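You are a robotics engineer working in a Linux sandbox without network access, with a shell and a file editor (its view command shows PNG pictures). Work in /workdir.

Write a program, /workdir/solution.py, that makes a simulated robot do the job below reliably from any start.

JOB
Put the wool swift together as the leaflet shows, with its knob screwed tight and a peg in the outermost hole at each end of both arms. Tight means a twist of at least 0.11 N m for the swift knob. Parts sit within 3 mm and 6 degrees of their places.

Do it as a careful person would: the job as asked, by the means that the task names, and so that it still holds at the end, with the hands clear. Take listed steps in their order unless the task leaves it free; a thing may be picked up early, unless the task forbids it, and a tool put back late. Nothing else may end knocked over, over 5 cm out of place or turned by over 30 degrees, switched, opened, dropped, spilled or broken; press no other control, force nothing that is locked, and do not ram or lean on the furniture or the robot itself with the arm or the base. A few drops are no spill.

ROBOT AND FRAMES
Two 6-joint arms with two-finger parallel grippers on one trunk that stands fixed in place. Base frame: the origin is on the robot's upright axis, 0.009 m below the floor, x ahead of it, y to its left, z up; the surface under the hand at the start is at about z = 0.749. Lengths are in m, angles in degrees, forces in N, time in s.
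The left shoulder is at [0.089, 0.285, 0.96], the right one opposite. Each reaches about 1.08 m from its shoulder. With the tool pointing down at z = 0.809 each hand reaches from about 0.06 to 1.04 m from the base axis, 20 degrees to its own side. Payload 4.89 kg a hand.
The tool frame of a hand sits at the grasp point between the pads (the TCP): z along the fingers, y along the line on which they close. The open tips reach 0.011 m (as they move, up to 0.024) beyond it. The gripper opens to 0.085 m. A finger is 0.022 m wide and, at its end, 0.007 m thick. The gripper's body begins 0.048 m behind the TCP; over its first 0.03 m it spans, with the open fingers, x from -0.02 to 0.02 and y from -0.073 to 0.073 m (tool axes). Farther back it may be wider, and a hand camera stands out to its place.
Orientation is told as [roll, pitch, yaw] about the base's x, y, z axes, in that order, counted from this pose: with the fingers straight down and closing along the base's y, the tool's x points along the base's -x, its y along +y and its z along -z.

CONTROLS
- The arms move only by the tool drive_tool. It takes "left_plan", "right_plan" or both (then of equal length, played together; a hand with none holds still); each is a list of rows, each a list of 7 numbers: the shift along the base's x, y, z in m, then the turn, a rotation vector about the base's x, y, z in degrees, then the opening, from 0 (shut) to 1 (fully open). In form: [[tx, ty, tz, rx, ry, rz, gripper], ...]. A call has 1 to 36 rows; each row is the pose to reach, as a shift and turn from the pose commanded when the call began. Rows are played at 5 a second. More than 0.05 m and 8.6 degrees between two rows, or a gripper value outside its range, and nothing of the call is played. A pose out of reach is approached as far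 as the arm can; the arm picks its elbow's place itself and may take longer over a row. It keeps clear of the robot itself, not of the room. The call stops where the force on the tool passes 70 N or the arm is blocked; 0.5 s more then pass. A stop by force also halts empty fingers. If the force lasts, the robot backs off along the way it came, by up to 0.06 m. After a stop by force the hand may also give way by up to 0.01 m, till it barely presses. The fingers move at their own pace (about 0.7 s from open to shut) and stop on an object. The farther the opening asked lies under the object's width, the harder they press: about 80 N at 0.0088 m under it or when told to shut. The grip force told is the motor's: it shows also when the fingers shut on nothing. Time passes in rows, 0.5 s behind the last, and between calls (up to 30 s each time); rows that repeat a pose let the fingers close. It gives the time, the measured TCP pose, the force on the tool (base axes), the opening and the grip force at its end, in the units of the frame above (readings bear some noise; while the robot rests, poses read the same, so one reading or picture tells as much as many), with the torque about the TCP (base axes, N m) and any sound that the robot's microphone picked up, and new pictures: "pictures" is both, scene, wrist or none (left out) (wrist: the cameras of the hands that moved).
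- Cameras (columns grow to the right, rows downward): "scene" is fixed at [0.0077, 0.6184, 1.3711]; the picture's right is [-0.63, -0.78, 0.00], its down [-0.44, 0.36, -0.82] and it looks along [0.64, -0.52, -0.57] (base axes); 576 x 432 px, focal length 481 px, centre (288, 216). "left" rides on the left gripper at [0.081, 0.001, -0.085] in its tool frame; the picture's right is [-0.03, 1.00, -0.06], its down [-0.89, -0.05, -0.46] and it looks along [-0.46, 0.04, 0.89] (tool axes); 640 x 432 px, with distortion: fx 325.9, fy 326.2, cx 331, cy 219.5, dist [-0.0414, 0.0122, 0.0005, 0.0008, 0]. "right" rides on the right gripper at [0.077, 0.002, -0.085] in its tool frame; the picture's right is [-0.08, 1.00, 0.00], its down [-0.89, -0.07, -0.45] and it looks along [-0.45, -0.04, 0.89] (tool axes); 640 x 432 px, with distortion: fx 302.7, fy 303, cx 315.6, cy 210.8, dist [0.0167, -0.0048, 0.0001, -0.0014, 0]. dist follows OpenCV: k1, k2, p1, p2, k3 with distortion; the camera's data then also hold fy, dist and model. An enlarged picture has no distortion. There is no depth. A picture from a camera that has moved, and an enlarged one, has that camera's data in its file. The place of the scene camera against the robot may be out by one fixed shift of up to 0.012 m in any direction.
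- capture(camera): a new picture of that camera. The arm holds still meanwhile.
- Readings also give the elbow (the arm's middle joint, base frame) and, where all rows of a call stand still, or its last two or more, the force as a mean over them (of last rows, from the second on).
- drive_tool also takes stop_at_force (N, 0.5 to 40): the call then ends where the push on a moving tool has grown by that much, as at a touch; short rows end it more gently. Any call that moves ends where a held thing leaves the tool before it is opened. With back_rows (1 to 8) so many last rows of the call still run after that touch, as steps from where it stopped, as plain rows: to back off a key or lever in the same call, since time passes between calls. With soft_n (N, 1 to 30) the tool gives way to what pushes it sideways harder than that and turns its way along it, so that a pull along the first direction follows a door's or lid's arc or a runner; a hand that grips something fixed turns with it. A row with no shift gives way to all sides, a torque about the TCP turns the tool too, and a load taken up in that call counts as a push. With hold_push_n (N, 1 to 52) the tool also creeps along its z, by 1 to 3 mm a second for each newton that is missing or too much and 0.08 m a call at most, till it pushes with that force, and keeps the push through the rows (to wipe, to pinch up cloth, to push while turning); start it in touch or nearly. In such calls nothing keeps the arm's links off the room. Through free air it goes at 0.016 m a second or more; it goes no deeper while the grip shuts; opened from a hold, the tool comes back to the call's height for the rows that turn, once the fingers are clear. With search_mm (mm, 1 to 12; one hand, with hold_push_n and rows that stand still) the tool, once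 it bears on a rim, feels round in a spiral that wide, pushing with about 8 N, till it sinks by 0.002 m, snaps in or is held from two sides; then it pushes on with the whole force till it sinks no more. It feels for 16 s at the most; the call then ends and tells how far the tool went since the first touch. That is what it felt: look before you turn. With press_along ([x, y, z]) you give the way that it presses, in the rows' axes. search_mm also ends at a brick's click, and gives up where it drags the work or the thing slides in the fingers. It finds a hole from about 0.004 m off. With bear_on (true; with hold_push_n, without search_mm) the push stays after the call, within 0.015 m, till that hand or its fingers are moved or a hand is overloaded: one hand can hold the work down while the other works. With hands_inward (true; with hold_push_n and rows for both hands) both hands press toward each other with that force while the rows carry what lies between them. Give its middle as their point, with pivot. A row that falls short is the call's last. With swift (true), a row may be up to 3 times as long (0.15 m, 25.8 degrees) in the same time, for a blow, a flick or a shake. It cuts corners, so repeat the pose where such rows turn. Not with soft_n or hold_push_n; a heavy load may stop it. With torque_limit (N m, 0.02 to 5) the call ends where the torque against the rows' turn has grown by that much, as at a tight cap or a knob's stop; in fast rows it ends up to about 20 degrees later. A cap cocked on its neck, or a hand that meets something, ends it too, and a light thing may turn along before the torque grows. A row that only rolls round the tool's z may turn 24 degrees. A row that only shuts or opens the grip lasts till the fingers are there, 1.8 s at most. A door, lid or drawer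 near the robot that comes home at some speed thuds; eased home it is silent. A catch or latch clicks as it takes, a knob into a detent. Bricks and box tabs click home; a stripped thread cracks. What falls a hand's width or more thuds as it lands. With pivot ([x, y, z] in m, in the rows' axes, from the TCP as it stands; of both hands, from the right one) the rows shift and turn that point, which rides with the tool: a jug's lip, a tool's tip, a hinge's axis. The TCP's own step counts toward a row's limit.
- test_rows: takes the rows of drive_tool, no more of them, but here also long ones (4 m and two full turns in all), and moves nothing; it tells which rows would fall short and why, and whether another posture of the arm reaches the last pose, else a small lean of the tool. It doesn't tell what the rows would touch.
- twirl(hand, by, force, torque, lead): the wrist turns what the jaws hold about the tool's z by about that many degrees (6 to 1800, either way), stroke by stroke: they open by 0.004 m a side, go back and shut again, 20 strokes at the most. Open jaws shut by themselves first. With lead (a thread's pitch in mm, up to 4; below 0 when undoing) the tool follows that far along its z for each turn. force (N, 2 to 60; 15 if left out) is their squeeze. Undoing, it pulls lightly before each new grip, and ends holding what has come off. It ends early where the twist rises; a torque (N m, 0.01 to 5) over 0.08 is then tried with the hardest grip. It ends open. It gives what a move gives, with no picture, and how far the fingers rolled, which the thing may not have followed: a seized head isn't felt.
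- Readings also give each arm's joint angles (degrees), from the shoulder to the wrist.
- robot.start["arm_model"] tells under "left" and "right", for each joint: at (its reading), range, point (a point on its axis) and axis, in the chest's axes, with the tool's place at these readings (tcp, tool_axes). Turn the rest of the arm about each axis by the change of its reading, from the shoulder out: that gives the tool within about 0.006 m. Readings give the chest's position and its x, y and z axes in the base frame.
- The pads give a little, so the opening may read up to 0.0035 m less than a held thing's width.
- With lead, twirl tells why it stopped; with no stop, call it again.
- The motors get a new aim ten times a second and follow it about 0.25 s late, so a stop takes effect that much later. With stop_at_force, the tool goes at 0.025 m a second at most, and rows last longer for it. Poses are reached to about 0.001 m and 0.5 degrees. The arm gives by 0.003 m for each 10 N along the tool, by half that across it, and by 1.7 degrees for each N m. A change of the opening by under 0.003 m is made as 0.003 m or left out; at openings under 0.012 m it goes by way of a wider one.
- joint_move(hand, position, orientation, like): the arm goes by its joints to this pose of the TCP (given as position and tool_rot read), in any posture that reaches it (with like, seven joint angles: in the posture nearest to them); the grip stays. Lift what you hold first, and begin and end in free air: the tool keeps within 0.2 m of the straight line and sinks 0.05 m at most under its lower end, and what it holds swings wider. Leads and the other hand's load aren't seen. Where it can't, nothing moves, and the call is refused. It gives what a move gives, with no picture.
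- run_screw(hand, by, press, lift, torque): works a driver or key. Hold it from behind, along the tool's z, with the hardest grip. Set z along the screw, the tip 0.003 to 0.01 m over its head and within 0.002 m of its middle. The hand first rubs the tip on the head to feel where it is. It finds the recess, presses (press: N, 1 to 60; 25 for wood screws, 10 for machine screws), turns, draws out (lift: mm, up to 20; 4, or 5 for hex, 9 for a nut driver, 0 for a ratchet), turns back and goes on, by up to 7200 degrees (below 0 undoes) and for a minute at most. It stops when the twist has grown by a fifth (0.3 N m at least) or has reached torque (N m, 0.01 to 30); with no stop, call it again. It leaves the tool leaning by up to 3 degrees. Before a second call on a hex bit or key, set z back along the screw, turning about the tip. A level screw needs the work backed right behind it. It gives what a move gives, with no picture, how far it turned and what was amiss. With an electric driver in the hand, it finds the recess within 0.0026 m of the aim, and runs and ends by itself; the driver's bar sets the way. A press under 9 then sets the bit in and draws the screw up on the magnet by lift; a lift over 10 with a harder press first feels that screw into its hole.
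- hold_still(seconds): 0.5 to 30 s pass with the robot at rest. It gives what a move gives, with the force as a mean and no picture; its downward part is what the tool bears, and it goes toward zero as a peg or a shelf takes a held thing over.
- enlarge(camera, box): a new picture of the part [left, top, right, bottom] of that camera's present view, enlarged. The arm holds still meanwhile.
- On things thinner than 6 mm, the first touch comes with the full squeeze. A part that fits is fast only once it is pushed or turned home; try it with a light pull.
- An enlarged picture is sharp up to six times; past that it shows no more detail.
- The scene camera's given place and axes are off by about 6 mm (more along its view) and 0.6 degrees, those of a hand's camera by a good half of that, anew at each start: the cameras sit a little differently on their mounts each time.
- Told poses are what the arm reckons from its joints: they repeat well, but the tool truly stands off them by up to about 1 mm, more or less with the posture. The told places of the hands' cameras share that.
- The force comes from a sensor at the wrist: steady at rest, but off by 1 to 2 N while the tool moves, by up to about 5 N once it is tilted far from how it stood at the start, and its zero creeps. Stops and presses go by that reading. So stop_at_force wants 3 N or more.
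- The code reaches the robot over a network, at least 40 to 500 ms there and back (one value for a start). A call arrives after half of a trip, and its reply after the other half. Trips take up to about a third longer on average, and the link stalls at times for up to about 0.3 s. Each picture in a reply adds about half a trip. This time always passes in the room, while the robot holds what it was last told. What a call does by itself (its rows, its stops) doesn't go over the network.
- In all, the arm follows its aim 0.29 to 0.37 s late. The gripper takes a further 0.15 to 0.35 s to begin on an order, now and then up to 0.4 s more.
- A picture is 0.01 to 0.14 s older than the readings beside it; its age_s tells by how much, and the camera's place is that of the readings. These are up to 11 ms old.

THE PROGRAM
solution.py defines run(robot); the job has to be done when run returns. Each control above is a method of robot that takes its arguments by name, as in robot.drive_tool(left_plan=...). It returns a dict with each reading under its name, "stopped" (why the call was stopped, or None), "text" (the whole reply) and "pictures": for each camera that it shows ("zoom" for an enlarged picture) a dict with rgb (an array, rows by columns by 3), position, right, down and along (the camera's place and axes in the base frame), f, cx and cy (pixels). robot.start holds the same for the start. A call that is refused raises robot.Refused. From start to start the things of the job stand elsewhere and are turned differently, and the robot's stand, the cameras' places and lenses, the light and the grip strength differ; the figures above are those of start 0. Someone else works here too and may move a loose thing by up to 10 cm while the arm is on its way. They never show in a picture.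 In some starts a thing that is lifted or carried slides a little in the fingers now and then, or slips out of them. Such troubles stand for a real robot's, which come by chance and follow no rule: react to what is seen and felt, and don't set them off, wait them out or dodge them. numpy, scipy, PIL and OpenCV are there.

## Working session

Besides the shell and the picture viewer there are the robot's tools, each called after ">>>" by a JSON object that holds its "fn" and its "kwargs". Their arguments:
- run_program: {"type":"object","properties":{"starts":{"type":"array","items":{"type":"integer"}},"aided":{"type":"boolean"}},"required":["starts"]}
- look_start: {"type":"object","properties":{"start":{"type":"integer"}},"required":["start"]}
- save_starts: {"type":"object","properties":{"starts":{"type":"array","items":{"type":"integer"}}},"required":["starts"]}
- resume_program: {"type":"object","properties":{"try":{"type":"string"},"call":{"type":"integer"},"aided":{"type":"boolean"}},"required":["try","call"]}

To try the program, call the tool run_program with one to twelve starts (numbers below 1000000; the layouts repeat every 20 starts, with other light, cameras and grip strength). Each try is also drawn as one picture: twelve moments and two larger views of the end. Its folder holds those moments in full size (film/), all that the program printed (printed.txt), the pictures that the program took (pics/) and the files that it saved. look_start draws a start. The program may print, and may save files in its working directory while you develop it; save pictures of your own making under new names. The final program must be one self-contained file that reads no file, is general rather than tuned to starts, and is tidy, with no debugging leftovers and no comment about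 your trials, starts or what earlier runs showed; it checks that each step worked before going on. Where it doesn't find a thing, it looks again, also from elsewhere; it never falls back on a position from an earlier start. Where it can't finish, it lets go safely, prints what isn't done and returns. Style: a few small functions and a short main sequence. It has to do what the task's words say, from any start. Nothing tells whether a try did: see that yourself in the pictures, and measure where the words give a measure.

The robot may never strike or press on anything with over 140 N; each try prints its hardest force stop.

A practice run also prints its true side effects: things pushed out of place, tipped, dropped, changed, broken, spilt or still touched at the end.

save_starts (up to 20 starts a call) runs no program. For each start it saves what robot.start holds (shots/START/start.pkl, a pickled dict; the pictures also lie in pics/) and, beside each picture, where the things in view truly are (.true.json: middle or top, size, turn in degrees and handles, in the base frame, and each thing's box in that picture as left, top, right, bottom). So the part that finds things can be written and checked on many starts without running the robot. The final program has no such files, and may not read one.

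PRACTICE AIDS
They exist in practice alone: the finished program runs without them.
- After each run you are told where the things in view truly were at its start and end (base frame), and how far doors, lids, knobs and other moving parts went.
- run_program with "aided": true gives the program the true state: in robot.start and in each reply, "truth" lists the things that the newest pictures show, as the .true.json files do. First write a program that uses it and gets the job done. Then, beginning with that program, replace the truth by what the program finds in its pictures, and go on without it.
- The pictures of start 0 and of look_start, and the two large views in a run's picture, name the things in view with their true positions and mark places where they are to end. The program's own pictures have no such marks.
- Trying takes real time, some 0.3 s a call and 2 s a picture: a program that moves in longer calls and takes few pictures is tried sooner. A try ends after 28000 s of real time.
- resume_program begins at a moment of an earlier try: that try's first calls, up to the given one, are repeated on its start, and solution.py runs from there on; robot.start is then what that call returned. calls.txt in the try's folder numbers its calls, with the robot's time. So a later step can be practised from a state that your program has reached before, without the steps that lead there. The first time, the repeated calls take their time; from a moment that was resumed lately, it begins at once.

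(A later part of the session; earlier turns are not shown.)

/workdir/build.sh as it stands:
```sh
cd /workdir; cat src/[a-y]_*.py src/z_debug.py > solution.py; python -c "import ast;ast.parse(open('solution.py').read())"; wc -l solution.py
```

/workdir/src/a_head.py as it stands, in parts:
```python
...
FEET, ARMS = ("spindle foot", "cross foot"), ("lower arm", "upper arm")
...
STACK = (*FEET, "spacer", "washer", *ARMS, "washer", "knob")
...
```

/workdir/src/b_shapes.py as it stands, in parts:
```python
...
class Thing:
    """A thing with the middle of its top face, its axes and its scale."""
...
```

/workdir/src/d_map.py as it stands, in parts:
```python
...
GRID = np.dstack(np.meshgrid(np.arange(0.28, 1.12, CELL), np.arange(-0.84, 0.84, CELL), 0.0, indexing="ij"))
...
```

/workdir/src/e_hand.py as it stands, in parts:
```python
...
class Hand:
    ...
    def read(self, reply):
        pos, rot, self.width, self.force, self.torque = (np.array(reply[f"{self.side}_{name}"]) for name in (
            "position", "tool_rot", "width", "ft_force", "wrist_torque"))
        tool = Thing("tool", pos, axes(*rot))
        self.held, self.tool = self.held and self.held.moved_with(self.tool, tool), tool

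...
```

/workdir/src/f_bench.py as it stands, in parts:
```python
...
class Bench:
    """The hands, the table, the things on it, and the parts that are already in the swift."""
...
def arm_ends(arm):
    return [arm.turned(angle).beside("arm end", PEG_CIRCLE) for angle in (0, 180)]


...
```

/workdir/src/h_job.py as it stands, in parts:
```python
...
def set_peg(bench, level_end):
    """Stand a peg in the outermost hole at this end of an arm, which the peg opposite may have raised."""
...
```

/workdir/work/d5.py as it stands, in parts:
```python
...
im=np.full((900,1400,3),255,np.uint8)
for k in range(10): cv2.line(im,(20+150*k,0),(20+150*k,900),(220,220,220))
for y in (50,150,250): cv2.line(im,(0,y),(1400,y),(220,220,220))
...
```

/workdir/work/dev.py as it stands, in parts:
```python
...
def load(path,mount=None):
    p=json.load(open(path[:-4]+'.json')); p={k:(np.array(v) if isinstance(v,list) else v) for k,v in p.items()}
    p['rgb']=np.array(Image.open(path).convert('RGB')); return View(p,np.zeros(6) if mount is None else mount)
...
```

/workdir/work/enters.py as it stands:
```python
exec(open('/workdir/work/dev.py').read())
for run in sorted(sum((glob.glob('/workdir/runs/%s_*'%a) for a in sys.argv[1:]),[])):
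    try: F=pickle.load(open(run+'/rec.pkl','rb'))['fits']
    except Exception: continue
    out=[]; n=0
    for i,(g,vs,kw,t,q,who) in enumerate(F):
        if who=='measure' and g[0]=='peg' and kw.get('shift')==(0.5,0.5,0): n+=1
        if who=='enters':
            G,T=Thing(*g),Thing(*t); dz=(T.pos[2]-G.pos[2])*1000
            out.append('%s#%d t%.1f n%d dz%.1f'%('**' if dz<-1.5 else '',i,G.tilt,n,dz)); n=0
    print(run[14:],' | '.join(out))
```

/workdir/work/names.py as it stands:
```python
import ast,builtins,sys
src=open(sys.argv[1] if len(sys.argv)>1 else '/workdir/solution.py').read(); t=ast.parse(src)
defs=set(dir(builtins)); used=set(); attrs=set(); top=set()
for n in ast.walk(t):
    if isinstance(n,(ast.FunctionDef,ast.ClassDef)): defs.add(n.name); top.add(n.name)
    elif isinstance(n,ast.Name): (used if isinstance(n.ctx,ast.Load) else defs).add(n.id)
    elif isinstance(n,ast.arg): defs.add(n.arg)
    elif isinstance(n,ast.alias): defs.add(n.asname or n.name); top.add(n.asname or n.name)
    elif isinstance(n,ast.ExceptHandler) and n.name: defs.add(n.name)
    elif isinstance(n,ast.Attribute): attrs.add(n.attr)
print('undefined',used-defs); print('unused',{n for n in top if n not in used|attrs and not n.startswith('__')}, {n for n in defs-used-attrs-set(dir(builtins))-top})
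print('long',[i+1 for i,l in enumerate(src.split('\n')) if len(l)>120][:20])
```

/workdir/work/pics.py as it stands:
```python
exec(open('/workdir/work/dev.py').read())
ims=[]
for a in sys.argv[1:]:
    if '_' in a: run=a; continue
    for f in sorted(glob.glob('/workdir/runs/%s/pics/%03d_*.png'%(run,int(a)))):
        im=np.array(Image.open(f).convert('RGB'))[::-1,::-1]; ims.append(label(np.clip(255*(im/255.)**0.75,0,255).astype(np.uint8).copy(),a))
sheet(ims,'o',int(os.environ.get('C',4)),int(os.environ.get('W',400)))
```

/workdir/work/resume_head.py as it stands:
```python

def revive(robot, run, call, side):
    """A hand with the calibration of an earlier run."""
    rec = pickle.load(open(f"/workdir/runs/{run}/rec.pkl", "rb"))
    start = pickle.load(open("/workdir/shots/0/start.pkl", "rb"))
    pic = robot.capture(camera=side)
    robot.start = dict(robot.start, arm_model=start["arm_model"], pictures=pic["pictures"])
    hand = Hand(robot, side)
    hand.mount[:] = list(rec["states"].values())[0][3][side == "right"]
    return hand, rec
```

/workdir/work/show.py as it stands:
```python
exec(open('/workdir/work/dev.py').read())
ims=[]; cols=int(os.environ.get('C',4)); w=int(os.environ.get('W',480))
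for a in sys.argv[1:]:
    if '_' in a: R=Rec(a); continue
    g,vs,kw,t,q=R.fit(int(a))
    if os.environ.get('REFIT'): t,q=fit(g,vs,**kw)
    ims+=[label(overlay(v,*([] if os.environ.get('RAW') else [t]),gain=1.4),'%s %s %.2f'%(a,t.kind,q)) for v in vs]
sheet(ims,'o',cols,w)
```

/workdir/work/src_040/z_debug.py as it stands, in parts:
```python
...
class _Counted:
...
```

```bash
cd /workdir && n=$(grep -n "SOUND" runs/041_start107/log.txt | head -1 | cut -d: -f1); sed -n "$((n-52)),$((n+8))p" runs/041_start107/log.txt | cut -c1-150; python work/enters.py 041
```

```text
  FIT 126 knob n=2 q=0.77 [ 0.6645 -0.1278  0.8477] d [3.5 4.1 2. ] r [  0.   0. -19.] yaw -66.8 s 1.005
== set_peg arm end call 468
== locate peg peg call 468
 469  989.3 r n=6 [ 0.8497 -0.2675  0.9053] [-0.1, 0.0, -24.8] w47.5 F [-0.4 -0.4  0.8] Tz 0.03  
 471  991.0 r n=3 [ 0.8823 -0.1959  0.9041] [-0.1, 0.1, -24.8] w47.5 F [-0.3 -0.3  0.9] Tz 0.02  
  FIT 127 peg n=2 q=0.99 [ 0.8329 -0.2173  0.8607] d [-5.1  0.7  0. ] r [0. 0. 0.] yaw 155.3 s 1.005
== fetch peg peg call 472
 473  993.2 r n=3 [ 0.8326 -0.2176  0.9048] [0.1, -0.1, -24.8] w31.6 F [-0.1 -0.5  0.6] Tz 0.04  
 474  994.6 r n=3 [ 0.8333 -0.2166  0.8967] [0.1, -0.1, -24.3] w31.6 F [ 0.2 -0.4  0.7] Tz 0.05 {'stop_at_force': 5} 
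  FIT 128 peg n=1 q=0.95 [ 0.833  -0.2171  0.8607] d [0.1 0.2 0. ] r [0. 0. 0.] yaw -24.7 s 1.005
 476  998.2 r n=11 [ 0.8331 -0.2174  0.849 ] [0.1, 0.0, -24.8] w31.6 F [-0.4 -0.6  0.8] Tz 0.02 {'stop_at_force': 5} 
 477 1000.4 r n=4 [ 0.8331 -0.2174  0.8492] [0.1, 0.0, -24.8] w16.5 F [ 0.  -0.8  0.9] Tz 0.03  
 478 1003.1 r n=9 [ 0.8332 -0.2175  1.0428] [0.1, 0.0, -24.8] w16.5 F [-0.2 -0.4  0.2] Tz 0.04  
 479 1005.5 r n=8 [ 0.6305 -0.4109  1.043 ] [-0.2, 0.3, -3.1] w15.9 F [-0.3  0.   0.2] Tz 0.03  
  FIT 129 arm end n=1 q=1.00 [ 0.6457 -0.3196  0.8183] d [ 0.9 -3.1 -0.5] r [ 0.   0.  -2.5] yaw -95.6 s 1.005
  FIT 130 arm end n=1 q=0.80 [ 0.6439 -0.3209  0.8238] d [ 2.5 -4.8 -0.3] r [ 0.  -0.  -2.2] yaw -95.3 s 1.005
  FIT 131 arm end n=1 q=0.60 [ 0.6422 -0.3224  0.8294] d [ 4.3 -6.5 -0.3] r [ 0.  -0.  -1.3] yaw -94.4 s 1.005
 481 1008.2 r n=6 [ 0.6412 -0.2252  1.0435] [0.2, -0.1, -3.1] w15.9 F [-0.3 -0.2  0.4] Tz 0.04  
  FIT 132 arm end n=1 q=0.99 [ 0.6457 -0.3192  0.8184] d [ 0.5 -3.2 -0.4] r [ 0.   0.  -2.6] yaw -95.7 s 1.005
  FIT 133 arm end n=1 q=0.59 [ 0.6442 -0.3171  0.8238] d [-1.4 -4.8 -0.2] r [ 0.  -0.  -1.8] yaw -94.9 s 1.005
  FIT 134 arm end n=1 q=0.42 [ 0.6426 -0.3153  0.8291] d [-2.9 -6.4 -0.1] r [ 0. -0. -1.] yaw -94.1 s 1.005
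 483 1010.5 r n=4 [ 0.6459 -0.32    1.042 ] [0.1, -0.1, -3.2] w15.9 F [-0.6 -0.2  0.5] Tz 0.04  
 484 1015.5 r n=21 [ 0.6461 -0.3196  0.9465] [0.1, 0.0, -3.1] w15.9 F [-0.2 -0.8  0.7] Tz 0.04 {'stop_at_force': 5} 
  FIT 135 peg n=1 q=0.81 [ 0.6461 -0.3201  0.9581] d [ 0.2 -0.4  0. ] r [ 0.3 -0.  -0. ] yaw -3.1 s 1.005
  FIT 136 peg n=1 q=0.81 [ 0.6461 -0.3201  0.9581] d [ 0.2 -0.4  0. ] r [ 0.3 -0.  -0. ] yaw -3.1 s 1.005
  FIT 137 peg n=1 q=0.65 [ 0.645  -0.3199  0.9494] d [-0.9 -0.4  1.4] r [ 0.3 -2.7 -0. ] yaw -3.1 s 1.005
  FIT 138 peg n=1 q=0.67 [ 0.6482 -0.3199  0.9464] d [ 2.3 -0.2  8.4] r [ 0.2 -1.7 -0. ] yaw -3.1 s 1.005
 486 1018.4 r n=5 [ 0.646  -0.3186  0.9283] [-0.6, -0.3, -3.2] w15.9 F [ 0.  -0.3  0.9] Tz 0.06 {'stop_at_force': 5} 
  FIT 139 peg n=1 q=1.00 [ 0.6456 -0.3189  0.9399] d [-0.3 -0.  -0. ] r [0. 0. 0.] yaw -3.2 s 1.005
  FIT 140 arm end n=1 q=0.83 [ 0.6459 -0.3197  0.8177] d [0.3 0.1 0. ] r [-0. -0.  0.] yaw -95.7 s 1.005
  FIT 141 peg n=1 q=1.00 [ 0.6455 -0.3189  0.9399] d [-0. -0. -0.] r [0. 0. 0.] yaw -3.2 s 1.005
  FIT 142 arm end n=1 q=0.82 [ 0.646  -0.3197  0.8178] d [-0.  0.  0.] r [-0. -0.  0.] yaw -95.7 s 1.005
 489 1021.2 r n=4 [ 0.6461 -0.3184  0.9282] [-0.6, -0.3, -3.1] w15.9 F [-0.1 -0.5  0.4] Tz 0.03  
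  FIT 143 peg n=1 q=1.00 [ 0.6457 -0.3188  0.9398] d [ 0.1 -0.1 -0. ] r [0. 0. 0.] yaw -3.1 s 1.005
  FIT 144 arm end n=1 q=0.82 [ 0.646  -0.3197  0.8177] d [-0.   0.1 -0.1] r [ 0. -0.  0.] yaw -95.7 s 1.005
 491 1023.4 r n=4 [ 0.6461 -0.3186  0.9293] [-0.6, -0.2, -3.1] w15.9 F [ 0.  -0.5  0.3] Tz 0.04  
  FIT 145 peg n=1 q=1.00 [ 0.6458 -0.3189  0.9409] d [0.1 0.1 0. ] r [0. 0. 0.] yaw -3.1 s 1.005
  FIT 146 arm end n=1 q=0.83 [ 0.6461 -0.3197  0.8178] d [-0.   0.2  0.1] r [-0. -0.  0.] yaw -95.7 s 1.005
 493 1025.5 r n=4 [ 0.646  -0.3187  0.9291] [-0.6, -0.3, -3.1] w15.9 F [-0.2 -0.4  0.5] Tz 0.03  
  FIT 147 peg n=1 q=1.00 [ 0.6456 -0.3191  0.9407] d [-0.1 -0.1 -0. ] r [0. 0. 0.] yaw -3.1 s 1.005
  FIT 148 arm end n=1 q=0.83 [ 0.6461 -0.3197  0.8178] d [-0.   0.2  0. ] r [-0. -0.  0.] yaw -95.6 s 1.005
 495 1027.2 r n=1 [ 0.646  -0.3187  0.929 ] [-0.6, -0.2, -3.1] w15.9 F [ 0.  -0.4  0.3] Tz 0.03  
 496 1030.4 r n=12 [ 0.6459 -0.3189  0.9129] [-0.6, -0.2, -3.2] w15.9 F [ 0.  -0.5  0.8] Tz 0.05 {'stop_at_force': 5} 
  FIT 149 arm end n=1 q=0.66 [ 0.646  -0.3197  0.8179] d [0.  0.  0.1] r [0. 0. 0.] yaw -95.7 s 1.005
  FIT 150 arm end n=1 q=0.65 [ 0.646  -0.3197  0.8177] d [0.  0.1 3.5] r [0. 0. 0.] yaw -95.7 s 1.005
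 498 1032.8 r n=5 [ 0.646  -0.3186  0.9079] [-0.6, -0.2, -3.2] w15.9 F [-0.4 -0.5  0.9] Tz 0.06 {'stop_at_force': 5} 
  FIT 151 arm end n=1 q=0.57 [ 0.646  -0.3197  0.8177] d [ 0.  0. -0.] r [0. 0. 0.] yaw -95.7 s 1.005
  FIT 152 arm end n=1 q=0.59 [ 0.6461 -0.3198  0.8172] d [0.  0.2 8.5] r [0. 0. 0.] yaw -95.7 s 1.005
 500 1035.2 r n=5 [ 0.6461 -0.3189  0.9023] [-0.6, -0.3, -3.2] w15.9 F [-0.2 -0.5  0.6] Tz 0.05 {'stop_at_force': 5} 
 501 1037.2 r n=4 [ 0.6461 -0.3189  0.9023] [-0.6, -0.2, -3.2] w32.4 F [-0.2 -0.7  0.5] Tz 0.03  
== set_peg arm end call 501
== locate peg peg call 501
   SOUND thud
 502 1038.9 r n=4 [ 0.6454 -0.3189  0.9573] [-0.6, -0.2, -3.2] w32.4 F [-0.2 -0.6  0.3] Tz 0.04  
 503 1041.2 r n=7 [ 0.8585 -0.3155  0.9564] [-0.1, 0.3, -24.7] w32.4 F [-0.3 -0.9  0.9] Tz 0.04  
 505 1043.1 r n=4 [ 0.904  -0.2165  0.9578] [-0.1, 0.2, -24.6] w32.4 F [ 0.  -0.7  0.3] Tz 0.04  
  FIT 153 peg n=2 q=0.96 [ 0.8647 -0.2563  0.861 ] d [-6.9 -2.3  0.3] r [0. 0. 0.] yaw 155.3 s 1.005
== fetch peg peg call 506
 507 1045.3 r n=3 [ 0.864  -0.2566  0.957 ] [0.4, -0.2, -24.7] w32.4 F [-0.1 -0.1  0.2] Tz 0.05  
 508 1048.7 r n=13 [ 0.8643 -0.2565  0.8971] [-0.2, -0.1, -24.7] w32.4 F [-0.2 -0.4  0.9] Tz 0.06 {'stop_at_force': 5} 
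  FIT 154 peg n=1 q=0.96 [ 0.8647 -0.2562  0.861 ] d [-0.   0.1  0. ] r [0. 0. 0.] yaw -24.7 s 1.005
041_start100 
041_start101 
041_start102 
041_start103 
041_start104 
041_start105 
041_start106 
041_start107 
041_start108 
041_start109 
041_start110 
041_start111 
```

```bash
cd /workdir && n=$(grep -n "SOUND" runs/041_start107/log.txt | head -1 | cut -d: -f1); sed -n "$((n+9)),$((n+120))p" runs/041_start107/log.txt | grep "MAP\|FIT\|==" | cut -c1-130 | awk 'NR<=3 || NR>12' | head -30; grep -n "MAP fallen" runs/041_start107/log.txt; sed -n '499,503p' runs/041_start107/calls.txt | cut -c1-400; C=3 W=620 python work/pics.py 041_start107 494 497 499 514 516 518
```

```text
  FIT 155 arm end n=1 q=0.18 [0.7074 0.0609 0.8189] d [  0.6 -37.8   0.1] r [ 0.   0.  -2.5] yaw 84.4 s 1.005
  FIT 156 arm end n=1 q=0.18 [0.7054 0.0596 0.8241] d [ -0.7 -35.8   0. ] r [ 0.  -0.  -3.2] yaw 83.7 s 1.005
  FIT 157 arm end n=1 q=0.21 [0.7035 0.0581 0.8294] d [ -2.  -34.1   0. ] r [ 0.  -0.  -2.6] yaw 84.2 s 1.005
== let_go call 520
== set_down right peg call 521
== put right peg 0.7655742681253948 call 521
  FIT 167 peg n=1 q=0.78 [ 0.8642 -0.2558  0.9064] d [-0.2 -0.4  0.1] r [-0.1 -0.1 -0. ] yaw -24.5 s 1.005
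  FIT 168 peg n=1 q=0.78 [ 0.864  -0.2556  0.9067] d [-0.5 -0.4  0.4] r [-0.1 -0.2  0. ] yaw -24.5 s 1.005
  FIT 169 peg n=1 q=0.61 [ 0.8625 -0.255   0.8987] d [-2.1 -0.4  2.4] r [-0.  -2.9 -0. ] yaw -24.5 s 1.005
  FIT 170 peg n=1 q=0.63 [ 0.8639 -0.2556  0.8983] d [-0.6 -0.4 12. ] r [-0.  -2.2 -0. ] yaw -24.5 s 1.005
== survey -0.04 call 531
  MAP lower arm [ 0.6637 -0.1265  0.818 ] yaw 77 score 0.90
  MAP peg block [ 0.876  -0.28    0.7653] yaw 126 score 1.02
== inspect peg right call 559
  FIT 171 peg n=2 q=0.07 [ 0.611  -0.3191  0.9127] d [-0.7 -5.3 -0.4] r [0. 0. 0.] yaw -13.1 s 1.005
  FIT 172 peg n=2 q=0.06 [ 0.6234 -0.3181  0.9097] d [11.2  1.2  1.9] r [-0. -0.  0.] yaw -13.1 s 1.005
  FIT 173 peg n=2 q=0.10 [ 0.6062 -0.3311  0.9006] d [ -2.6 -13.1  -1. ] r [-0.  0. -0.] yaw -13.1 s 1.005
  FIT 174 peg n=2 q=0.09 [ 0.6237 -0.3117  0.9137] d [10.   4.8  0.5] r [0. 0. 0.] yaw -13.1 s 1.005
  FIT 175 peg n=2 q=0.11 [ 0.6229 -0.3177  0.9083] d [10.5  1.4  0.5] r [-0. -0.  0.] yaw -13.1 s 1.005
  FIT 176 peg n=2 q=0.18 [ 0.6278 -0.3341  0.9009] d [ 19.1 -11.1  -0.8] r [-0.  0. -0.] yaw -13.1 s 1.005
== inspect peg left call 568
  FIT 177 peg n=2 q=0.13 [0.6953 0.0541 0.9132] d [-6.3 -5.1 -1. ] r [0. 0. 0.] yaw -13.1 s 1.005
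  FIT 178 peg n=2 q=0.09 [0.7028 0.0798 0.9078] d [-4.8 19.1 -0.5] r [0. 0. 0.] yaw -13.1 s 1.005
  FIT 179 peg n=2 q=0.06 [0.7043 0.0813 0.9024] d [-3.6 18.4  0.1] r [-0. -0. -0.] yaw -13.1 s 1.005
  FIT 180 peg n=2 q=0.05 [0.7048 0.0433 0.9131] d [  5.4 -13.4  -1.1] r [0. 0. 0.] yaw -13.1 s 1.005
  FIT 181 peg n=2 q=0.08 [0.7051 0.0454 0.9087] d [  5.2 -13.9  -0.6] r [0. 0. 0.] yaw -13.1 s 1.005
  FIT 182 peg n=2 q=0.07 [0.7057 0.048  0.9055] d [  5.2 -13.8   1.4] r [-0. -0. -0.] yaw -13.1 s 1.005
== set_peg arm end call 577
== locate peg peg call 577
  FIT 183 peg n=2 q=0.06 [ 0.8342 -0.22    0.861 ] d [-2.7 -0.1  0.3] r [0. 0. 0.] yaw 156.0 s 1.005
436:  MAP fallen knob [0.865  0.234  0.7673] yaw 52 score 1.02
880:  MAP fallen peg [ 0.721  -0.314   0.7572] yaw -0 score 1.30
1013:  MAP fallen peg [ 0.6936 -0.4256  0.7572] yaw 57 score 1.20
499 1033.0 s enlarge
500 1035.2 s drive_tool
501 1037.2 s drive_tool
502 1038.9 s drive_tool
503 1041.2 s drive_toolTraceback (most recent call last):
  File "/workdir/work/pics.py", line 7, in <module>
    sheet(ims,'o',int(os.environ.get('C',4)),int(os.environ.get('W',400)))
    ~~~~~^^^^^^^^^^^^^^^^^^^^^^^^^^^^^^^^^^^^^^^^^^^^^^^^^^^^^^^^^^^^^^^^^
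  File "<string>", line 16, in sheet
    return _nx.concatenate(arrs, 0, dtype=dtype, casting=casting)
           ~~~~~~~~~~~~~~~^^^^^^^^^^^^^^^^^^^^^^^^^^^^^^^^^^^^^^^
ValueError: need at least one array to concatenate
```

View /workdir/work/o.png

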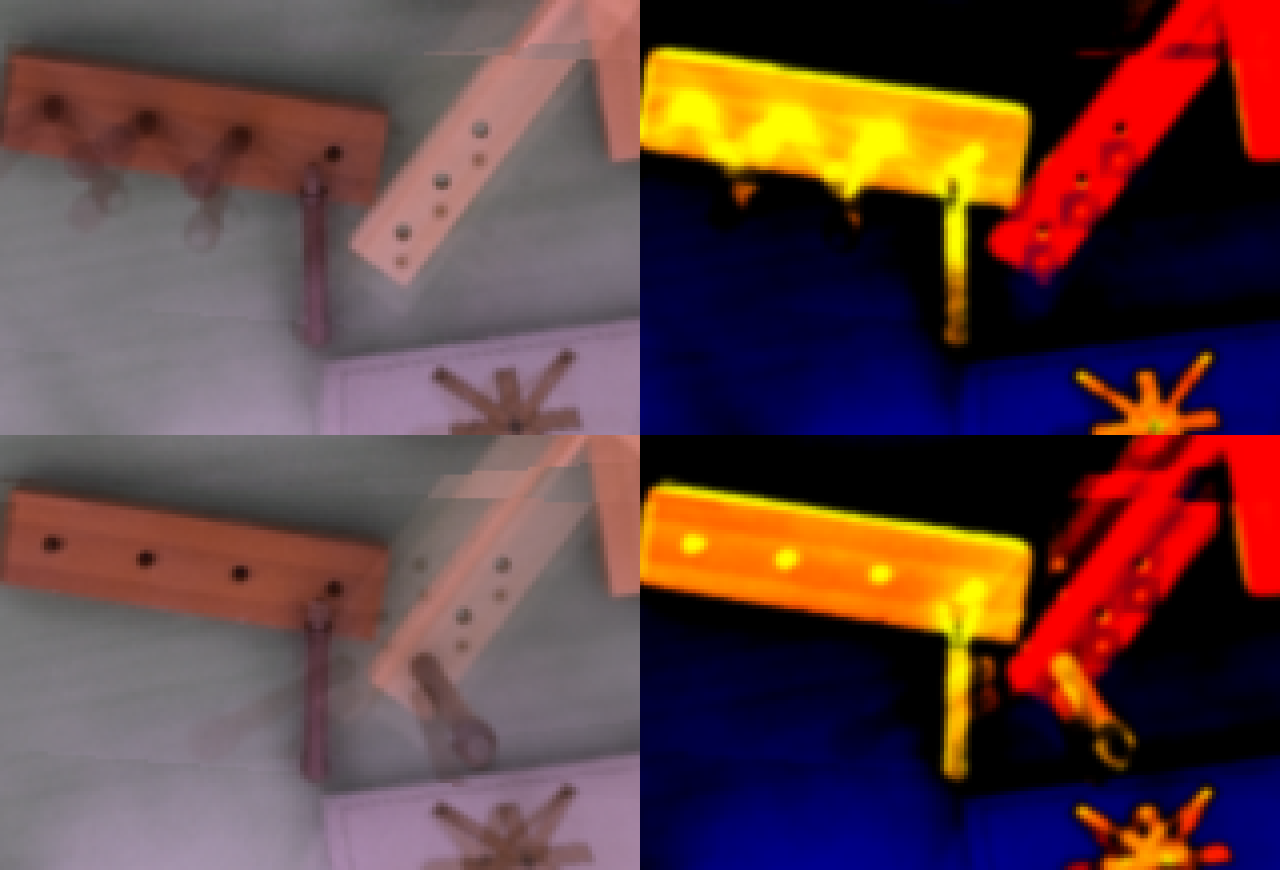

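```bash
cd /workdir && ls runs/041_start107/pics | tail -3; RAW=1 C=3 W=620 python work/show.py 041_start107 126 148 149 151 155; n=$(grep -n "FIT 126 " runs/041_start107/log.txt | head -1 | cut -d: -f1); sed -n "$((n-16)),$((n))p" runs/041_start107/log.txt | cut -c1-170
```

```text
990_zoom.png
993_zoom.json
993_zoom.png
 452  946.3 r n=20 [ 0.6622 -0.1285  0.8532] [-0.3, 0.0, 8.0] w47.5 F [ 0.  -0.4  0.5] Tz 0.02  
 453  951.1 r n=20 [ 0.6625 -0.1277  0.8535] [-0.1, 0.1, 154.4] w47.5 F [-0.1 -0.4  0.3] Tz 0.01  
 454  952.8 r n=4 [ 0.6624 -0.1277  0.8535] [0.0, 0.1, 176.2] w47.5 F [-0.3 -0.4  0.5] Tz 0.04  
 455  955.0 r n=4 [ 0.6624 -0.1277  0.8536] [0.0, 0.1, 176.2] w30.8 F [ 0.1 -0.4  0.7] Tz 0.02  
 456  963.1 r n=36 [ 0.664  -0.1273  0.8531] [-0.1, -0.1, 19.1] w30.8 F [-2.6 -0.2 19.1] Tz 0.03 {'hold_push_n': 20, 'torque_limit': 0.08} 
 457  969.6 r n=36 [ 0.6637 -0.1281  0.8528] [0.0, 0.0, -99.7] w30.8 F [-0.9 -0.4  1.7] Tz -0.04 {'hold_push_n': 20, 'torque_limit': 0.08} stopped in row 28 (right hand):
 458  971.3 r n=4 [ 0.664  -0.1279  0.8528] [0.1, 0.0, -102.4] w30.8 F [-4.3 -2.4 19.7] Tz 0.13 {'hold_push_n': 20} 
 459  973.0 r n=4 [ 0.6642 -0.1279  0.8527] [0.1, 0.0, -105.2] w30.8 F [-4.2 -1.9 19.8] Tz 0.12 {'hold_push_n': 20} 
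 460  974.6 r n=4 [ 0.6643 -0.1279  0.8527] [0.1, 0.1, -108.1] w30.8 F [-3.   0.  19.7] Tz 0.21 {'hold_push_n': 20} 
 461  976.3 r n=4 [ 0.6652 -0.128   0.8527] [0.1, 0.1, -110.8] w30.8 F [-0.2 -1.2 21.1] Tz 0.38 {'hold_push_n': 20} 
 462  978.1 r n=5 [ 0.6643 -0.1284  0.8528] [0.1, 0.1, -111.4] w30.8 F [ 0.2 -0.1  0.8] Tz 0.07 {'hold_push_n': 2} 
 463  980.2 r n=4 [ 0.6642 -0.1282  0.8519] [0.1, 0.1, -111.4] w47.5 F [-0.1 -0.5  0.5] Tz 0.03  
== inspect knob right call 463
 464  981.9 r n=4 [ 0.6643 -0.1283  0.9047] [0.1, 0.1, -111.4] w47.5 F [-0.1 -0.2  0.1] Tz 0.03  
 465  984.7 r n=10 [ 0.6518 -0.1845  0.9047] [0.0, 0.0, -47.9] w47.5 F [-0.3 -0.1  0.5] Tz 0.03  
 467  986.7 r n=4 [ 0.7155 -0.126   0.9048] [-0.1, 0.0, -47.9] w47.5 F [-0.4 -0.6  0.6] Tz 0.02  
  FIT 126 knob n=2 q=0.77 [ 0.6645 -0.1278  0.8477] d [3.5 4.1 2. ] r [  0.   0. -19.] yaw -66.8 s 1.005
```

View /workdir/work/o.png

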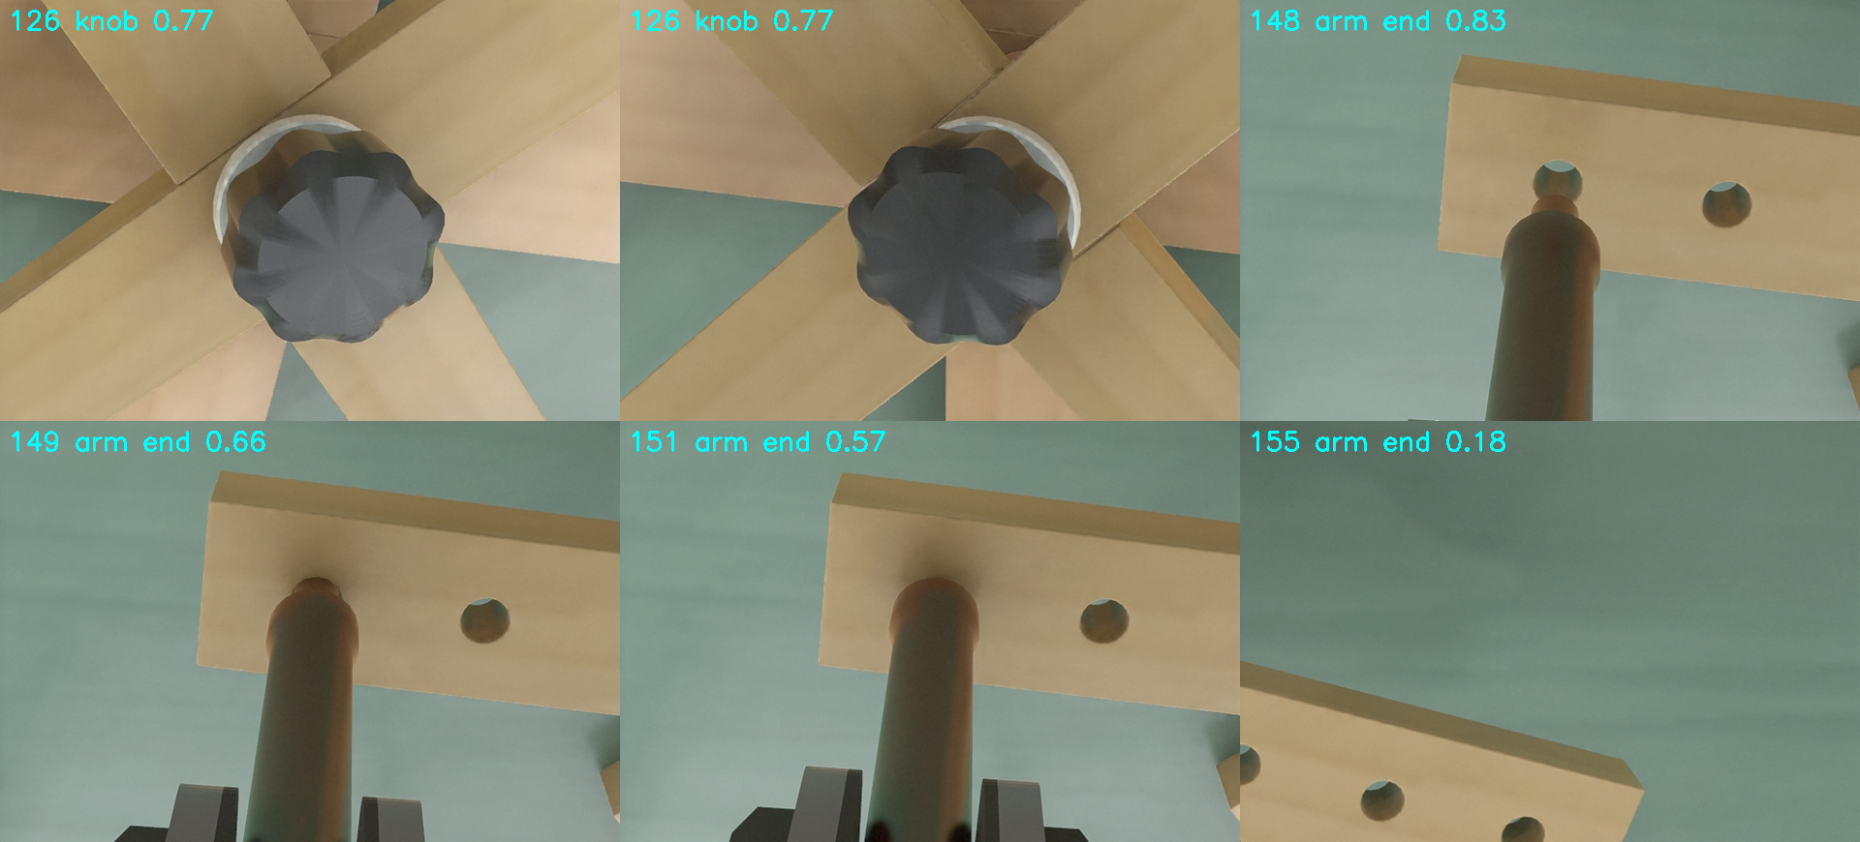

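```bash
cd /workdir && cat > solution.py <<'E'
def show(tag, r):
    print(tag, r["time_s"], r["right_position"], r["right_width"], r.get("sound"), [(t["name"][6:], t["centre"], t["yaw"], t["tilt"]) for t in r.get("truth") or [] if t["name"] == "swift arm" or (t["name"] == "swift peg" and t["centre"][0] < 0.8)])
def run(robot):
    show("start", robot.start)
    show("open", robot.drive_tool(right_plan=[[0, 0, 0, 0, 0, 0, 0.0321 / 0.085]] * 4))
    for i in range(4): show("hold", robot.hold_still(seconds=0.5))
E
```

```text
(no output)
```

>>> {"fn": "resume_program", "kwargs": {"try": "041_start107", "call": 500, "aided": true}}

```text
start 107: the program ran to its end; ended at 1042 s after 5 calls; force stops 0; side effects: none; picture: runs/042_start107/film.png
truly, at the start (base frame, m): 
truly, at the end (base frame, m): swift spindle foot middle [0.665, -0.126, 0.789], turned 129.0 degrees; swift cross foot middle [0.665, -0.126, 0.752], turned -141.0 degrees; swift spacer middle [0.665, -0.126, 0.78], turned -8.0 degrees; swift arm middle [0.665, -0.126, 0.81], turned 180.0 degrees; swift arm middle [0.665, -0.126, 0.81], turned -89.0 degrees; swift washer middle [0.665, -0.126, 0.82], turned 29.0 degrees; swift washer middle [0.665, -0.126, 0.799], turned -8.0 degrees; swift peg middle [0.576, -0.252, 0.75], turned -43.0 degrees; swift peg middle [0.864, -0.256, 0.805], turned 151.0 degrees; swift peg middle [0.896, -0.295, 0.805], turned 162.0 degrees; swift peg middle [0.928, -0.334, 0.805], turned 60.0 degrees; swift knob middle [0.665, -0.126, 0.836], turned 136.0 degrees; swift peg block middle [0.88, -0.275, 0.754], turned -51.0 degrees
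start 1035.2 [0.6461, -0.3186, 0.9023] 0.0159 None [('arm', [0.665, -0.128, 0.81], 174.0, 0), ('arm', [0.665, -0.128, 0.81], -96.0, 180), ('peg', [0.646, -0.319, 0.859], 99.0, 0)]
open 1037.2 [0.6461, -0.3186, 0.9023] 0.0324 None [('arm', [0.665, -0.124, 0.81], -171.0, 3), ('arm', [0.666, -0.124, 0.811], -81.0, 176), ('peg', [0.697, -0.317, 0.845], 145.0, 3)]
hold 1038.5 [0.6461, -0.3186, 0.9023] 0.0324 None [('arm', [0.664, -0.126, 0.81], 173.0, 1), ('arm', [0.664, -0.126, 0.811], -97.0, 178), ('peg', [0.643, -0.319, 0.854], 128.0, 4)]
hold 1039.7 [0.6461, -0.3186, 0.9023] 0.0324 None [('arm', [0.665, -0.126, 0.81], 180.0, 0), ('arm', [0.665, -0.126, 0.81], -89.0, 180), ('peg', [0.615, -0.29, 0.772], -9.0, 116)]
hold 1040.9 [0.6461, -0.3186, 0.9023] 0.0324 None [('arm', [0.665, -0.126, 0.81], 180.0, 0), ('arm', [0.665, -0.126, 0.81], -89.0, 180), ('peg', [0.576, -0.252, 0.75], -43.0, 89)]
hold 1042.1 [0.6461, -0.3186, 0.9023] 0.0324 None [('arm', [0.665, -0.126, 0.81], 180.0, 0), ('arm', [0.665, -0.126, 0.81], -89.0, 180), ('peg', [0.576, -0.252, 0.75], -43.0, 89)]
```

```bash
cd /workdir && cat > solution.py <<'E'
def show(tag, r):
    print(tag, r["time_s"], r["right_position"], r["right_width"], r["right_ft_force"], r.get("sound") or "", [(t["name"][6:], t["centre"], t["yaw"], t["tilt"], t["foot_top_z"]) for t in r.get("truth") or [] if (t["name"] == "swift arm" and t["tilt"] > 90) or (t["name"] == "swift peg" and t["centre"][0] < 0.8)])
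def run(robot):
    print([(t["name"][6:], t["centre"], t["tilt"], t["foot_top_z"]) for t in robot.start["truth"]])
    show("open", robot.drive_tool(right_plan=[[0, 0, 0, 0, 0, 0, 0.0195 / 0.085]] * 1))
    for i in range(4): show("hold", robot.drive_tool(right_plan=[[0, 0, 0, 0, 0, 0, 0.0195 / 0.085]] * 1))
    show("open", robot.drive_tool(right_plan=[[0, 0, 0, 0, 0, 0, 0.0321 / 0.085]] * 1))
    for i in range(3): show("hold", robot.hold_still(seconds=0.5))
E
```

```text
(no output)
```

>>> {"fn": "resume_program", "kwargs": {"try": "041_start107", "call": 500, "aided": true}}

```text
start 107: the program ran to its end; ended at 1046 s after 9 calls; force stops 0; side effects: the hand isn't clear of sw peg0; picture: runs/043_start107/film.png
truly, at the start (base frame, m): 
truly, at the end (base frame, m): swift spindle foot middle [0.664, -0.127, 0.789], turned 129.0 degrees; swift cross foot middle [0.664, -0.127, 0.752], turned -140.0 degrees; swift spacer middle [0.665, -0.127, 0.78], turned -5.0 degrees; swift arm middle [0.664, -0.127, 0.81], turned 177.0 degrees; swift arm middle [0.664, -0.127, 0.811], turned -93.0 degrees; swift washer middle [0.664, -0.128, 0.821], turned 37.0 degrees; swift peg middle [0.656, -0.321, 0.848], turned 133.0 degrees; swift peg middle [0.864, -0.256, 0.805], turned 151.0 degrees; swift peg middle [0.896, -0.295, 0.805], turned 162.0 degrees; swift peg middle [0.928, -0.334, 0.805], turned 60.0 degrees; swift knob middle [0.664, -0.127, 0.836], turned 136.0 degrees; swift peg block middle [0.88, -0.275, 0.754], turned -51.0 degrees
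[('spindle foot', [0.664, -0.127, 0.789], 0, [0.742, 0.836]), ('cross foot', [0.664, -0.127, 0.752], 180, [0.742, 0.763]), ('spacer', [0.665, -0.127, 0.78], 0, [0.763, 0.797]), ('arm', [0.665, -0.128, 0.81], 0, [0.802, 0.818]), ('arm', [0.665, -0.128, 0.81], 180, [0.802, 0.818]), ('washer', [0.665, -0.127, 0.82], 0, [0.818, 0.823]), ('peg', [0.646, -0.319, 0.859], 0, [0.804, 0.914]), ('peg', [0.864, -0.256, 0.805], 0, [0.75, 0.861]), ('peg', [0.896, -0.295, 0.805], 0, [0.75, 0.861]), ('peg', [0.928, -0.334, 0.805], 0, [0.75, 0.861]), ('knob', [0.664, -0.127, 0.836], 0, [0.824, 0.847]), ('peg block', [0.88, -0.275, 0.754], 0, [0.742, 0.766])]
open 1036.6 [0.6461, -0.3186, 0.9023] 0.0192 [-0.2, -0.6, 0.7]  [('arm', [0.664, -0.127, 0.811], -92.0, 177, [0.792, 0.829]), ('peg', [0.656, -0.32, 0.85], 133.0, 1, [0.794, 0.905])]
hold 1037.7 [0.6461, -0.3186, 0.9023] 0.0192 [0.0, -0.6, 0.7]  [('arm', [0.664, -0.127, 0.811], -92.0, 177, [0.792, 0.829]), ('peg', [0.656, -0.32, 0.849], 133.0, 1, [0.794, 0.905])]
hold 1038.7 [0.6461, -0.3186, 0.9023] 0.0192 [-0.1, -0.5, 0.9]  [('arm', [0.664, -0.127, 0.811], -92.0, 177, [0.792, 0.829]), ('peg', [0.656, -0.32, 0.849], 133.0, 1, [0.794, 0.904])]
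hold 1039.8 [0.6461, -0.3186, 0.9023] 0.0192 [-0.1, -0.5, 0.9]  [('arm', [0.664, -0.127, 0.811], -92.0, 177, [0.791, 0.83]), ('peg', [0.656, -0.32, 0.849], 133.0, 1, [0.794, 0.904])]
hold 1040.8 [0.6461, -0.3186, 0.9023] 0.0192 [-0.2, -0.6, 0.5]  [('arm', [0.664, -0.127, 0.811], -92.0, 177, [0.791, 0.83]), ('peg', [0.656, -0.32, 0.848], 133.0, 1, [0.793, 0.904])]
open 1042.3 [0.6461, -0.3186, 0.9023] 0.0324 [-0.2, -0.5, 0.6]  [('arm', [0.664, -0.127, 0.811], -93.0, 177, [0.791, 0.83]), ('peg', [0.656, -0.321, 0.848], 133.0, 3, [0.792, 0.904])]
hold 1043.6 [0.6461, -0.3186, 0.9023] 0.0324 [0.0, -0.7, 0.6]  [('arm', [0.664, -0.127, 0.811], -93.0, 177, [0.791, 0.83]), ('peg', [0.656, -0.321, 0.848], 133.0, 3, [0.792, 0.904])]
hold 1044.8 [0.6461, -0.3186, 0.9023] 0.0324 [-0.1, -0.5, 0.7]  [('arm', [0.664, -0.127, 0.811], -93.0, 177, [0.791, 0.83]), ('peg', [0.656, -0.321, 0.848], 133.0, 3, [0.792, 0.904])]
hold 1046.0 [0.6461, -0.3186, 0.9023] 0.0324 [0.1, -0.7, 0.7]  [('arm', [0.664, -0.127, 0.811], -93.0, 177, [0.791, 0.83]), ('peg', [0.656, -0.321, 0.848], 133.0, 3, [0.792, 0.904])]
```

```bash
cd /workdir && cat > work/enters.py <<'E'
exec(open('/workdir/work/dev.py').read())
for run in sorted(sum((glob.glob('/workdir/runs/%s_*'%a) for a in sys.argv[1:]),[])):
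    try: F=pickle.load(open(run+'/rec.pkl','rb'))['fits']
    except Exception: continue
    out=[]; n=0; i=0
    while i<len(F):
        g,vs,kw,t,q,who=F[i]
        if g[0]=='peg' and kw.get('shift')==(0.5,0.5,0): n+=1
        if kw.get('shift')==(0.3,0.3,3):
            G=Thing(*g); T=Thing(*(t if q>=F[i+1][4] else F[i+1][3])); dz=(T.pos[2]-G.pos[2])*1000
            out.append(('| #%d t%.1f y%.0f n%d '%(i,G.tilt,G.yaw%90,n) if n else '')+'%s%.1f'%('**' if dz<(-1.5 if n else -4) else '',dz)); n=0; i+=1
        i+=1
    print(run[14:],'s%.2f'%F[-1][0][3],' '.join(out))
E
python work/enters.py 041
```

```text
041_start100 s0.98 | #112 t0.1 y67 n6 -0.4 -0.2 | #138 t0.2 y67 n5 -0.0 -0.3 | #168 t0.1 y67 n7 -0.3 -0.8 | #196 t0.1 y67 n6 -0.0 -0.0
041_start101 s1.07 
041_start102 s0.99 | #135 t0.2 y81 n13 -0.4 0.1 | #163 t0.2 y81 n6 -0.9 -0.8 | #195 t0.1 y81 n8 0.3 -0.1 | #221 t0.2 y81 n5 -1.3 -1.1
041_start103 s1.00 | #108 t0.1 y34 n4 0.0 -0.5 | #164 t0.3 y34 n20 0.1 -0.1 | #196 t0.3 y34 n8 0.2 -0.9 | #220 t0.6 y34 n4 -0.4 -0.0
041_start104 s1.01 | #127 t0.2 y6 n6 0.1 -0.2 | #153 t0.0 y6 n5 -1.0 -0.5 | #183 t0.2 y6 n7 -0.0 -0.7 | #221 t0.2 y6 n11 0.1 0.1
041_start105 s0.93 | #111 t0.1 y51 n5 0.2 0.2 | #139 t0.1 y51 n6 0.1 -0.8 | #171 t0.2 y51 n8 -1.4 **-8.1 | #197 t0.3 y51 n6 -0.4 -1.7 | #225 t0.1 y51 n6 -0.2 -0.1
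041_start106 s1.01 | #150 t0.3 y4 n18 0.1 -0.2 | #184 t0.1 y4 n9 -0.1 -0.2 | #218 t0.0 y4 n9 -0.0 -0.3 | #254 t0.3 y4 n10 0.0 -0.6
041_start107 s1.00 | #149 t0.3 y84 n5 0.1 -0.5 | #218 t0.4 y77 n5 0.1 0.1 | #250 t3.5 y77 n8 -0.3 -0.4 | #284 t0.2 y78 n9 0.0 -0.6 | #412 t0.4 y81 n7 0.6 0.0
041_start108 s0.95 | #156 t0.0 y77 n12 0.8 0.2 | #188 t0.1 y77 n8 -0.2 0.1 | #220 t0.1 y77 n8 -0.9 -1.4 | #246 t0.4 y77 n5 0.2 -0.1
041_start109 s1.03 | #132 t0.3 y28 n7 0.3 0.3 | #160 t0.1 y28 n6 -0.4 -1.0 | #194 t0.2 y28 n9 -0.2 0.4 | #222 t0.6 y28 n6 **-2.3 | #244 t0.2 y28 n5 0.0 -0.1
041_start110 s1.03 | #122 t0.2 y80 n7 0.3 0.4 | #150 t0.3 y80 n6 -0.0 0.3 | #188 t0.0 y80 n11 0.0 -0.5 | #214 t0.3 y80 n5 0.0 -0.9
041_start111 s1.03 | #119 t0.1 y48 n6 0.3 -0.1 | #157 t0.2 y48 n11 -0.1 -0.7 | #189 t0.2 y48 n8 -0.1 -0.5 | #215 t0.1 y48 n5 0.3 0.2
```

```bash
cd /workdir && cat > solution.py <<'E'
import numpy as np
def state(r):
    T = r.get("truth") or []
    return next((t for t in T if t["name"] == "swift arm" and t["tilt"] > 90), None), next((t for t in T if t["name"] == "swift peg" and t["centre"][0] < 0.8), None)
def tell(r):
    a, p = state(r); return "%s/%s p%s" % (a and a["yaw"], a and 180 - a["tilt"], p and p["tilt"])
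def run(robot):
    r = robot.start
    def go(d, w, n=1, hold=3):
        return robot.drive_tool(right_plan=[[*map(float, np.array(d) * min(1, (i + 1) / n)), 0, 0, 0, w / 85] for i in range(n + hold)])
    for trial in range(16):
        mode = "D" if trial < 8 else "A"; out = [tell(r)]
        if mode == "D": out.append(tell(go((0, 0, 0), 19.5)))
        out.append(tell(go((0, 0, 0), 32)))
        for i in range(3): r = robot.hold_still(seconds=0.5); out.append(tell(r))
        print(mode, *out, sep=" | ")
        a, p = state(r)
        if not p or p["tilt"] > 10: return
        hub = np.array(a["centre"]); u = np.array(p["centre"]) - hub; u[2] = 0; u /= np.linalg.norm(u)
        goal = np.array(p["centre"]) + (0, 0, 0.0435) + u * 0.0435 * np.radians(p["tilt"])
        r = go((0, 0, 0.06), 32, 3, 1)
        r = go((goal - r["right_position"]) * (1, 1, 0), 32, 3, 1)
        r = go(goal - r["right_position"], 32, 10, 1); r = go((0, 0, 0), 0)
        level = hub * (1, 1, 0) + u * 0.1912 + (0, 0, 0.9023)
        r = go(level - r["right_position"] - u * 0.004, 0, 12); r = go(level - r["right_position"], 0, 4)
E
```

```text
(no output)
```

>>> {"fn": "resume_program", "kwargs": {"try": "041_start107", "call": 500, "aided": true}}

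```text
start 107: the program ran to its end; ended at 1065 s after 16 calls; force stops 0; side effects: none; picture: runs/044_start107/film.png
truly, at the start (base frame, m): 
truly, at the end (base frame, m): swift spindle foot middle [0.671, -0.126, 0.789], turned 132.0 degrees; swift cross foot middle [0.67, -0.126, 0.752], turned -138.0 degrees; swift spacer middle [0.671, -0.126, 0.78], turned 2.0 degrees; swift arm middle [0.67, -0.127, 0.81], turned -90.0 degrees; swift arm middle [0.67, -0.127, 0.81], turned 0.0 degrees; swift washer middle [0.671, -0.126, 0.82], turned 126.0 degrees; swift peg middle [0.823, 0.045, 0.75], turned 148.0 degrees; swift peg middle [0.864, -0.256, 0.805], turned 151.0 degrees; swift peg middle [0.896, -0.295, 0.805], turned 162.0 degrees; swift peg middle [0.928, -0.334, 0.805], turned 60.0 degrees; swift knob middle [0.671, -0.126, 0.836], turned 140.0 degrees; swift peg block middle [0.88, -0.275, 0.754], turned -51.0 degrees
D | -96.0/0 p0 | -92.0/3 p1 | -93.0/3 p3 | -93.0/3 p3 | -93.0/3 p3 | -93.0/3 p3
D | -92.0/0 p1 | -39.0/3 pNone | 0.0/0 pNone | 0.0/0 pNone | 0.0/0 pNone | 0.0/0 pNone
```

```bash
cd /workdir && python - <<'E'
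s=open('solution.py').read()
s=s.replace('''        mode = "D" if trial < 8 else "A"; out = [tell(r)]
        if mode == "D": out.append(tell(go((0, 0, 0), 19.5)))
''','''        mode = "C"; out = [tell(r), state(r)[0]["centre"], r["right_ft_force"]]
        out.append(tell(go((0, -0.001, -0.0115), 0, 12)))
''').replace('range(16)','range(10)')
open('solution.py','w').write(s)
E
```

```text
(no output)
```

>>> {"fn": "resume_program", "kwargs": {"try": "041_start107", "call": 500, "aided": true}}

```text
start 107: the program ran to its end; ended at 1093 s after 27 calls; force stops 0; side effects: none; picture: runs/045_start107/film.png
truly, at the start (base frame, m): 
truly, at the end (base frame, m): swift spindle foot middle [0.665, -0.122, 0.789], turned 130.0 degrees; swift cross foot middle [0.665, -0.122, 0.752], turned -140.0 degrees; swift spacer middle [0.665, -0.122, 0.78], turned -6.0 degrees; swift arm middle [0.665, -0.121, 0.81], turned 174.0 degrees; swift arm middle [0.665, -0.121, 0.81], turned -97.0 degrees; swift washer middle [0.665, -0.121, 0.82], turned 34.0 degrees; swift peg middle [0.781, -0.281, 0.75], turned 30.0 degrees; swift peg middle [0.864, -0.256, 0.805], turned 151.0 degrees; swift peg middle [0.896, -0.295, 0.805], turned 162.0 degrees; swift peg middle [0.928, -0.334, 0.805], turned 60.0 degrees; swift knob middle [0.665, -0.122, 0.836], turned 136.0 degrees; swift peg block middle [0.88, -0.275, 0.754], turned -51.0 degrees
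C | -96.0/0 p0 | [0.665, -0.128, 0.81] | [-0.2, -0.5, 0.6] | -96.0/3 p0 | -96.0/3 p3 | -96.0/3 p3 | -96.0/3 p3 | -96.0/3 p3
C | -96.0/0 p1 | [0.665, -0.125, 0.81] | [0.1, 0.5, 0.3] | -96.0/3 p1 | -96.0/3 p3 | -96.0/3 p3 | -96.0/3 p3 | -96.0/3 p3
C | -96.0/0 p2 | [0.665, -0.122, 0.81] | [-0.8, 0.5, 0.4] | -95.0/4 p2 | -97.0/1 p89 | -97.0/0 p89 | -97.0/0 p89 | -97.0/0 p89
```

```bash
cd /workdir && cat work/mk.sh; cat > work/resume.py <<'E'
"""usage: resume.py RUN CALL BODYFILE -> solution.py that restores the bench state and runs BODY(bench)"""
import sys,pickle,glob,os,numpy as np
st=pickle.load(open('/workdir/runs/%s/rec.pkl'%sys.argv[1],'rb'))['states']
print(list(st)); name,level,scale,mounts,swift,loose=st[int(sys.argv[2])]
T=lambda ts:[(k,p.tolist(),r.tolist(),float(s)) for k,p,r,s in ts]
os.system('sh /workdir/build.sh')
open('/workdir/solution.py','a').write('''
_bench_init = Bench.__init__
def _restored(self, robot):
    _bench_init(self, robot)
    self.level, self.scale = %r, %r
    for hand, mount in zip(self.hands, %r): hand.mount[:] = mount
    self.swift, self.loose = ([Thing(k, np.array(p), np.array(r), s) for k, p, r, s in ts] for ts in (%r, %r))
    self.tight = len(self.swift) >= len(STACK)
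Bench.__init__ = _restored
_counted_init = _Counted.__init__
def _resumed(self, robot):
    _counted_init(self, robot)
    self.start = {**robot.start, "pictures": {s: robot.capture(camera=s)["pictures"][s] for s in ("left", "right")}}
    self.start.setdefault("arm_model", %r)
_Counted.__init__ = _resumed
'''%(float(level),float(scale),[m.tolist() for m in mounts],T(swift),T(loose),
  {s:{"point":np.array(pickle.load(open(glob.glob('/workdir/shots/*/start.pkl')[0],'rb'))["arm_model"][s]["point"]).tolist()} for s in ("left","right")})+(open(sys.argv[3]).read() if len(sys.argv)>3 else ''))
E
cat > work/body1.py <<'E'
def survey(bench, aside): bench.clutter, bench.room = np.zeros((0, 3)), np.full(GRID.shape[:2], 0.3)
def assemble(bench):
    for end in [end for arm in bench.swift if arm.kind in ARMS for end in arm_ends(arm)]:
        set_peg(bench, end)
        r = bench.hands[0].robot.hold_still(seconds=3)
        print([(t["yaw"], t["tilt"]) for t in r.get("truth") or [] if t["name"] == "swift arm"])
E
python work/resume.py 041_start107 468 work/body1.py
```

```text
# experiment build: library + resume helpers + stdin
cd /workdir; (cat src/[a-y]_*.py; echo "import pickle"; echo "np.set_printoptions(precision=2, suppress=True, linewidth=200)"; cat work/resume_head.py -) > solution.py; python work/names.py | head -1
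1431 solution.py
[150, 188, 215, 244, 273, 313, 345, 375, 468, 501, 577, 616, 656, 699, 757, 869]
```

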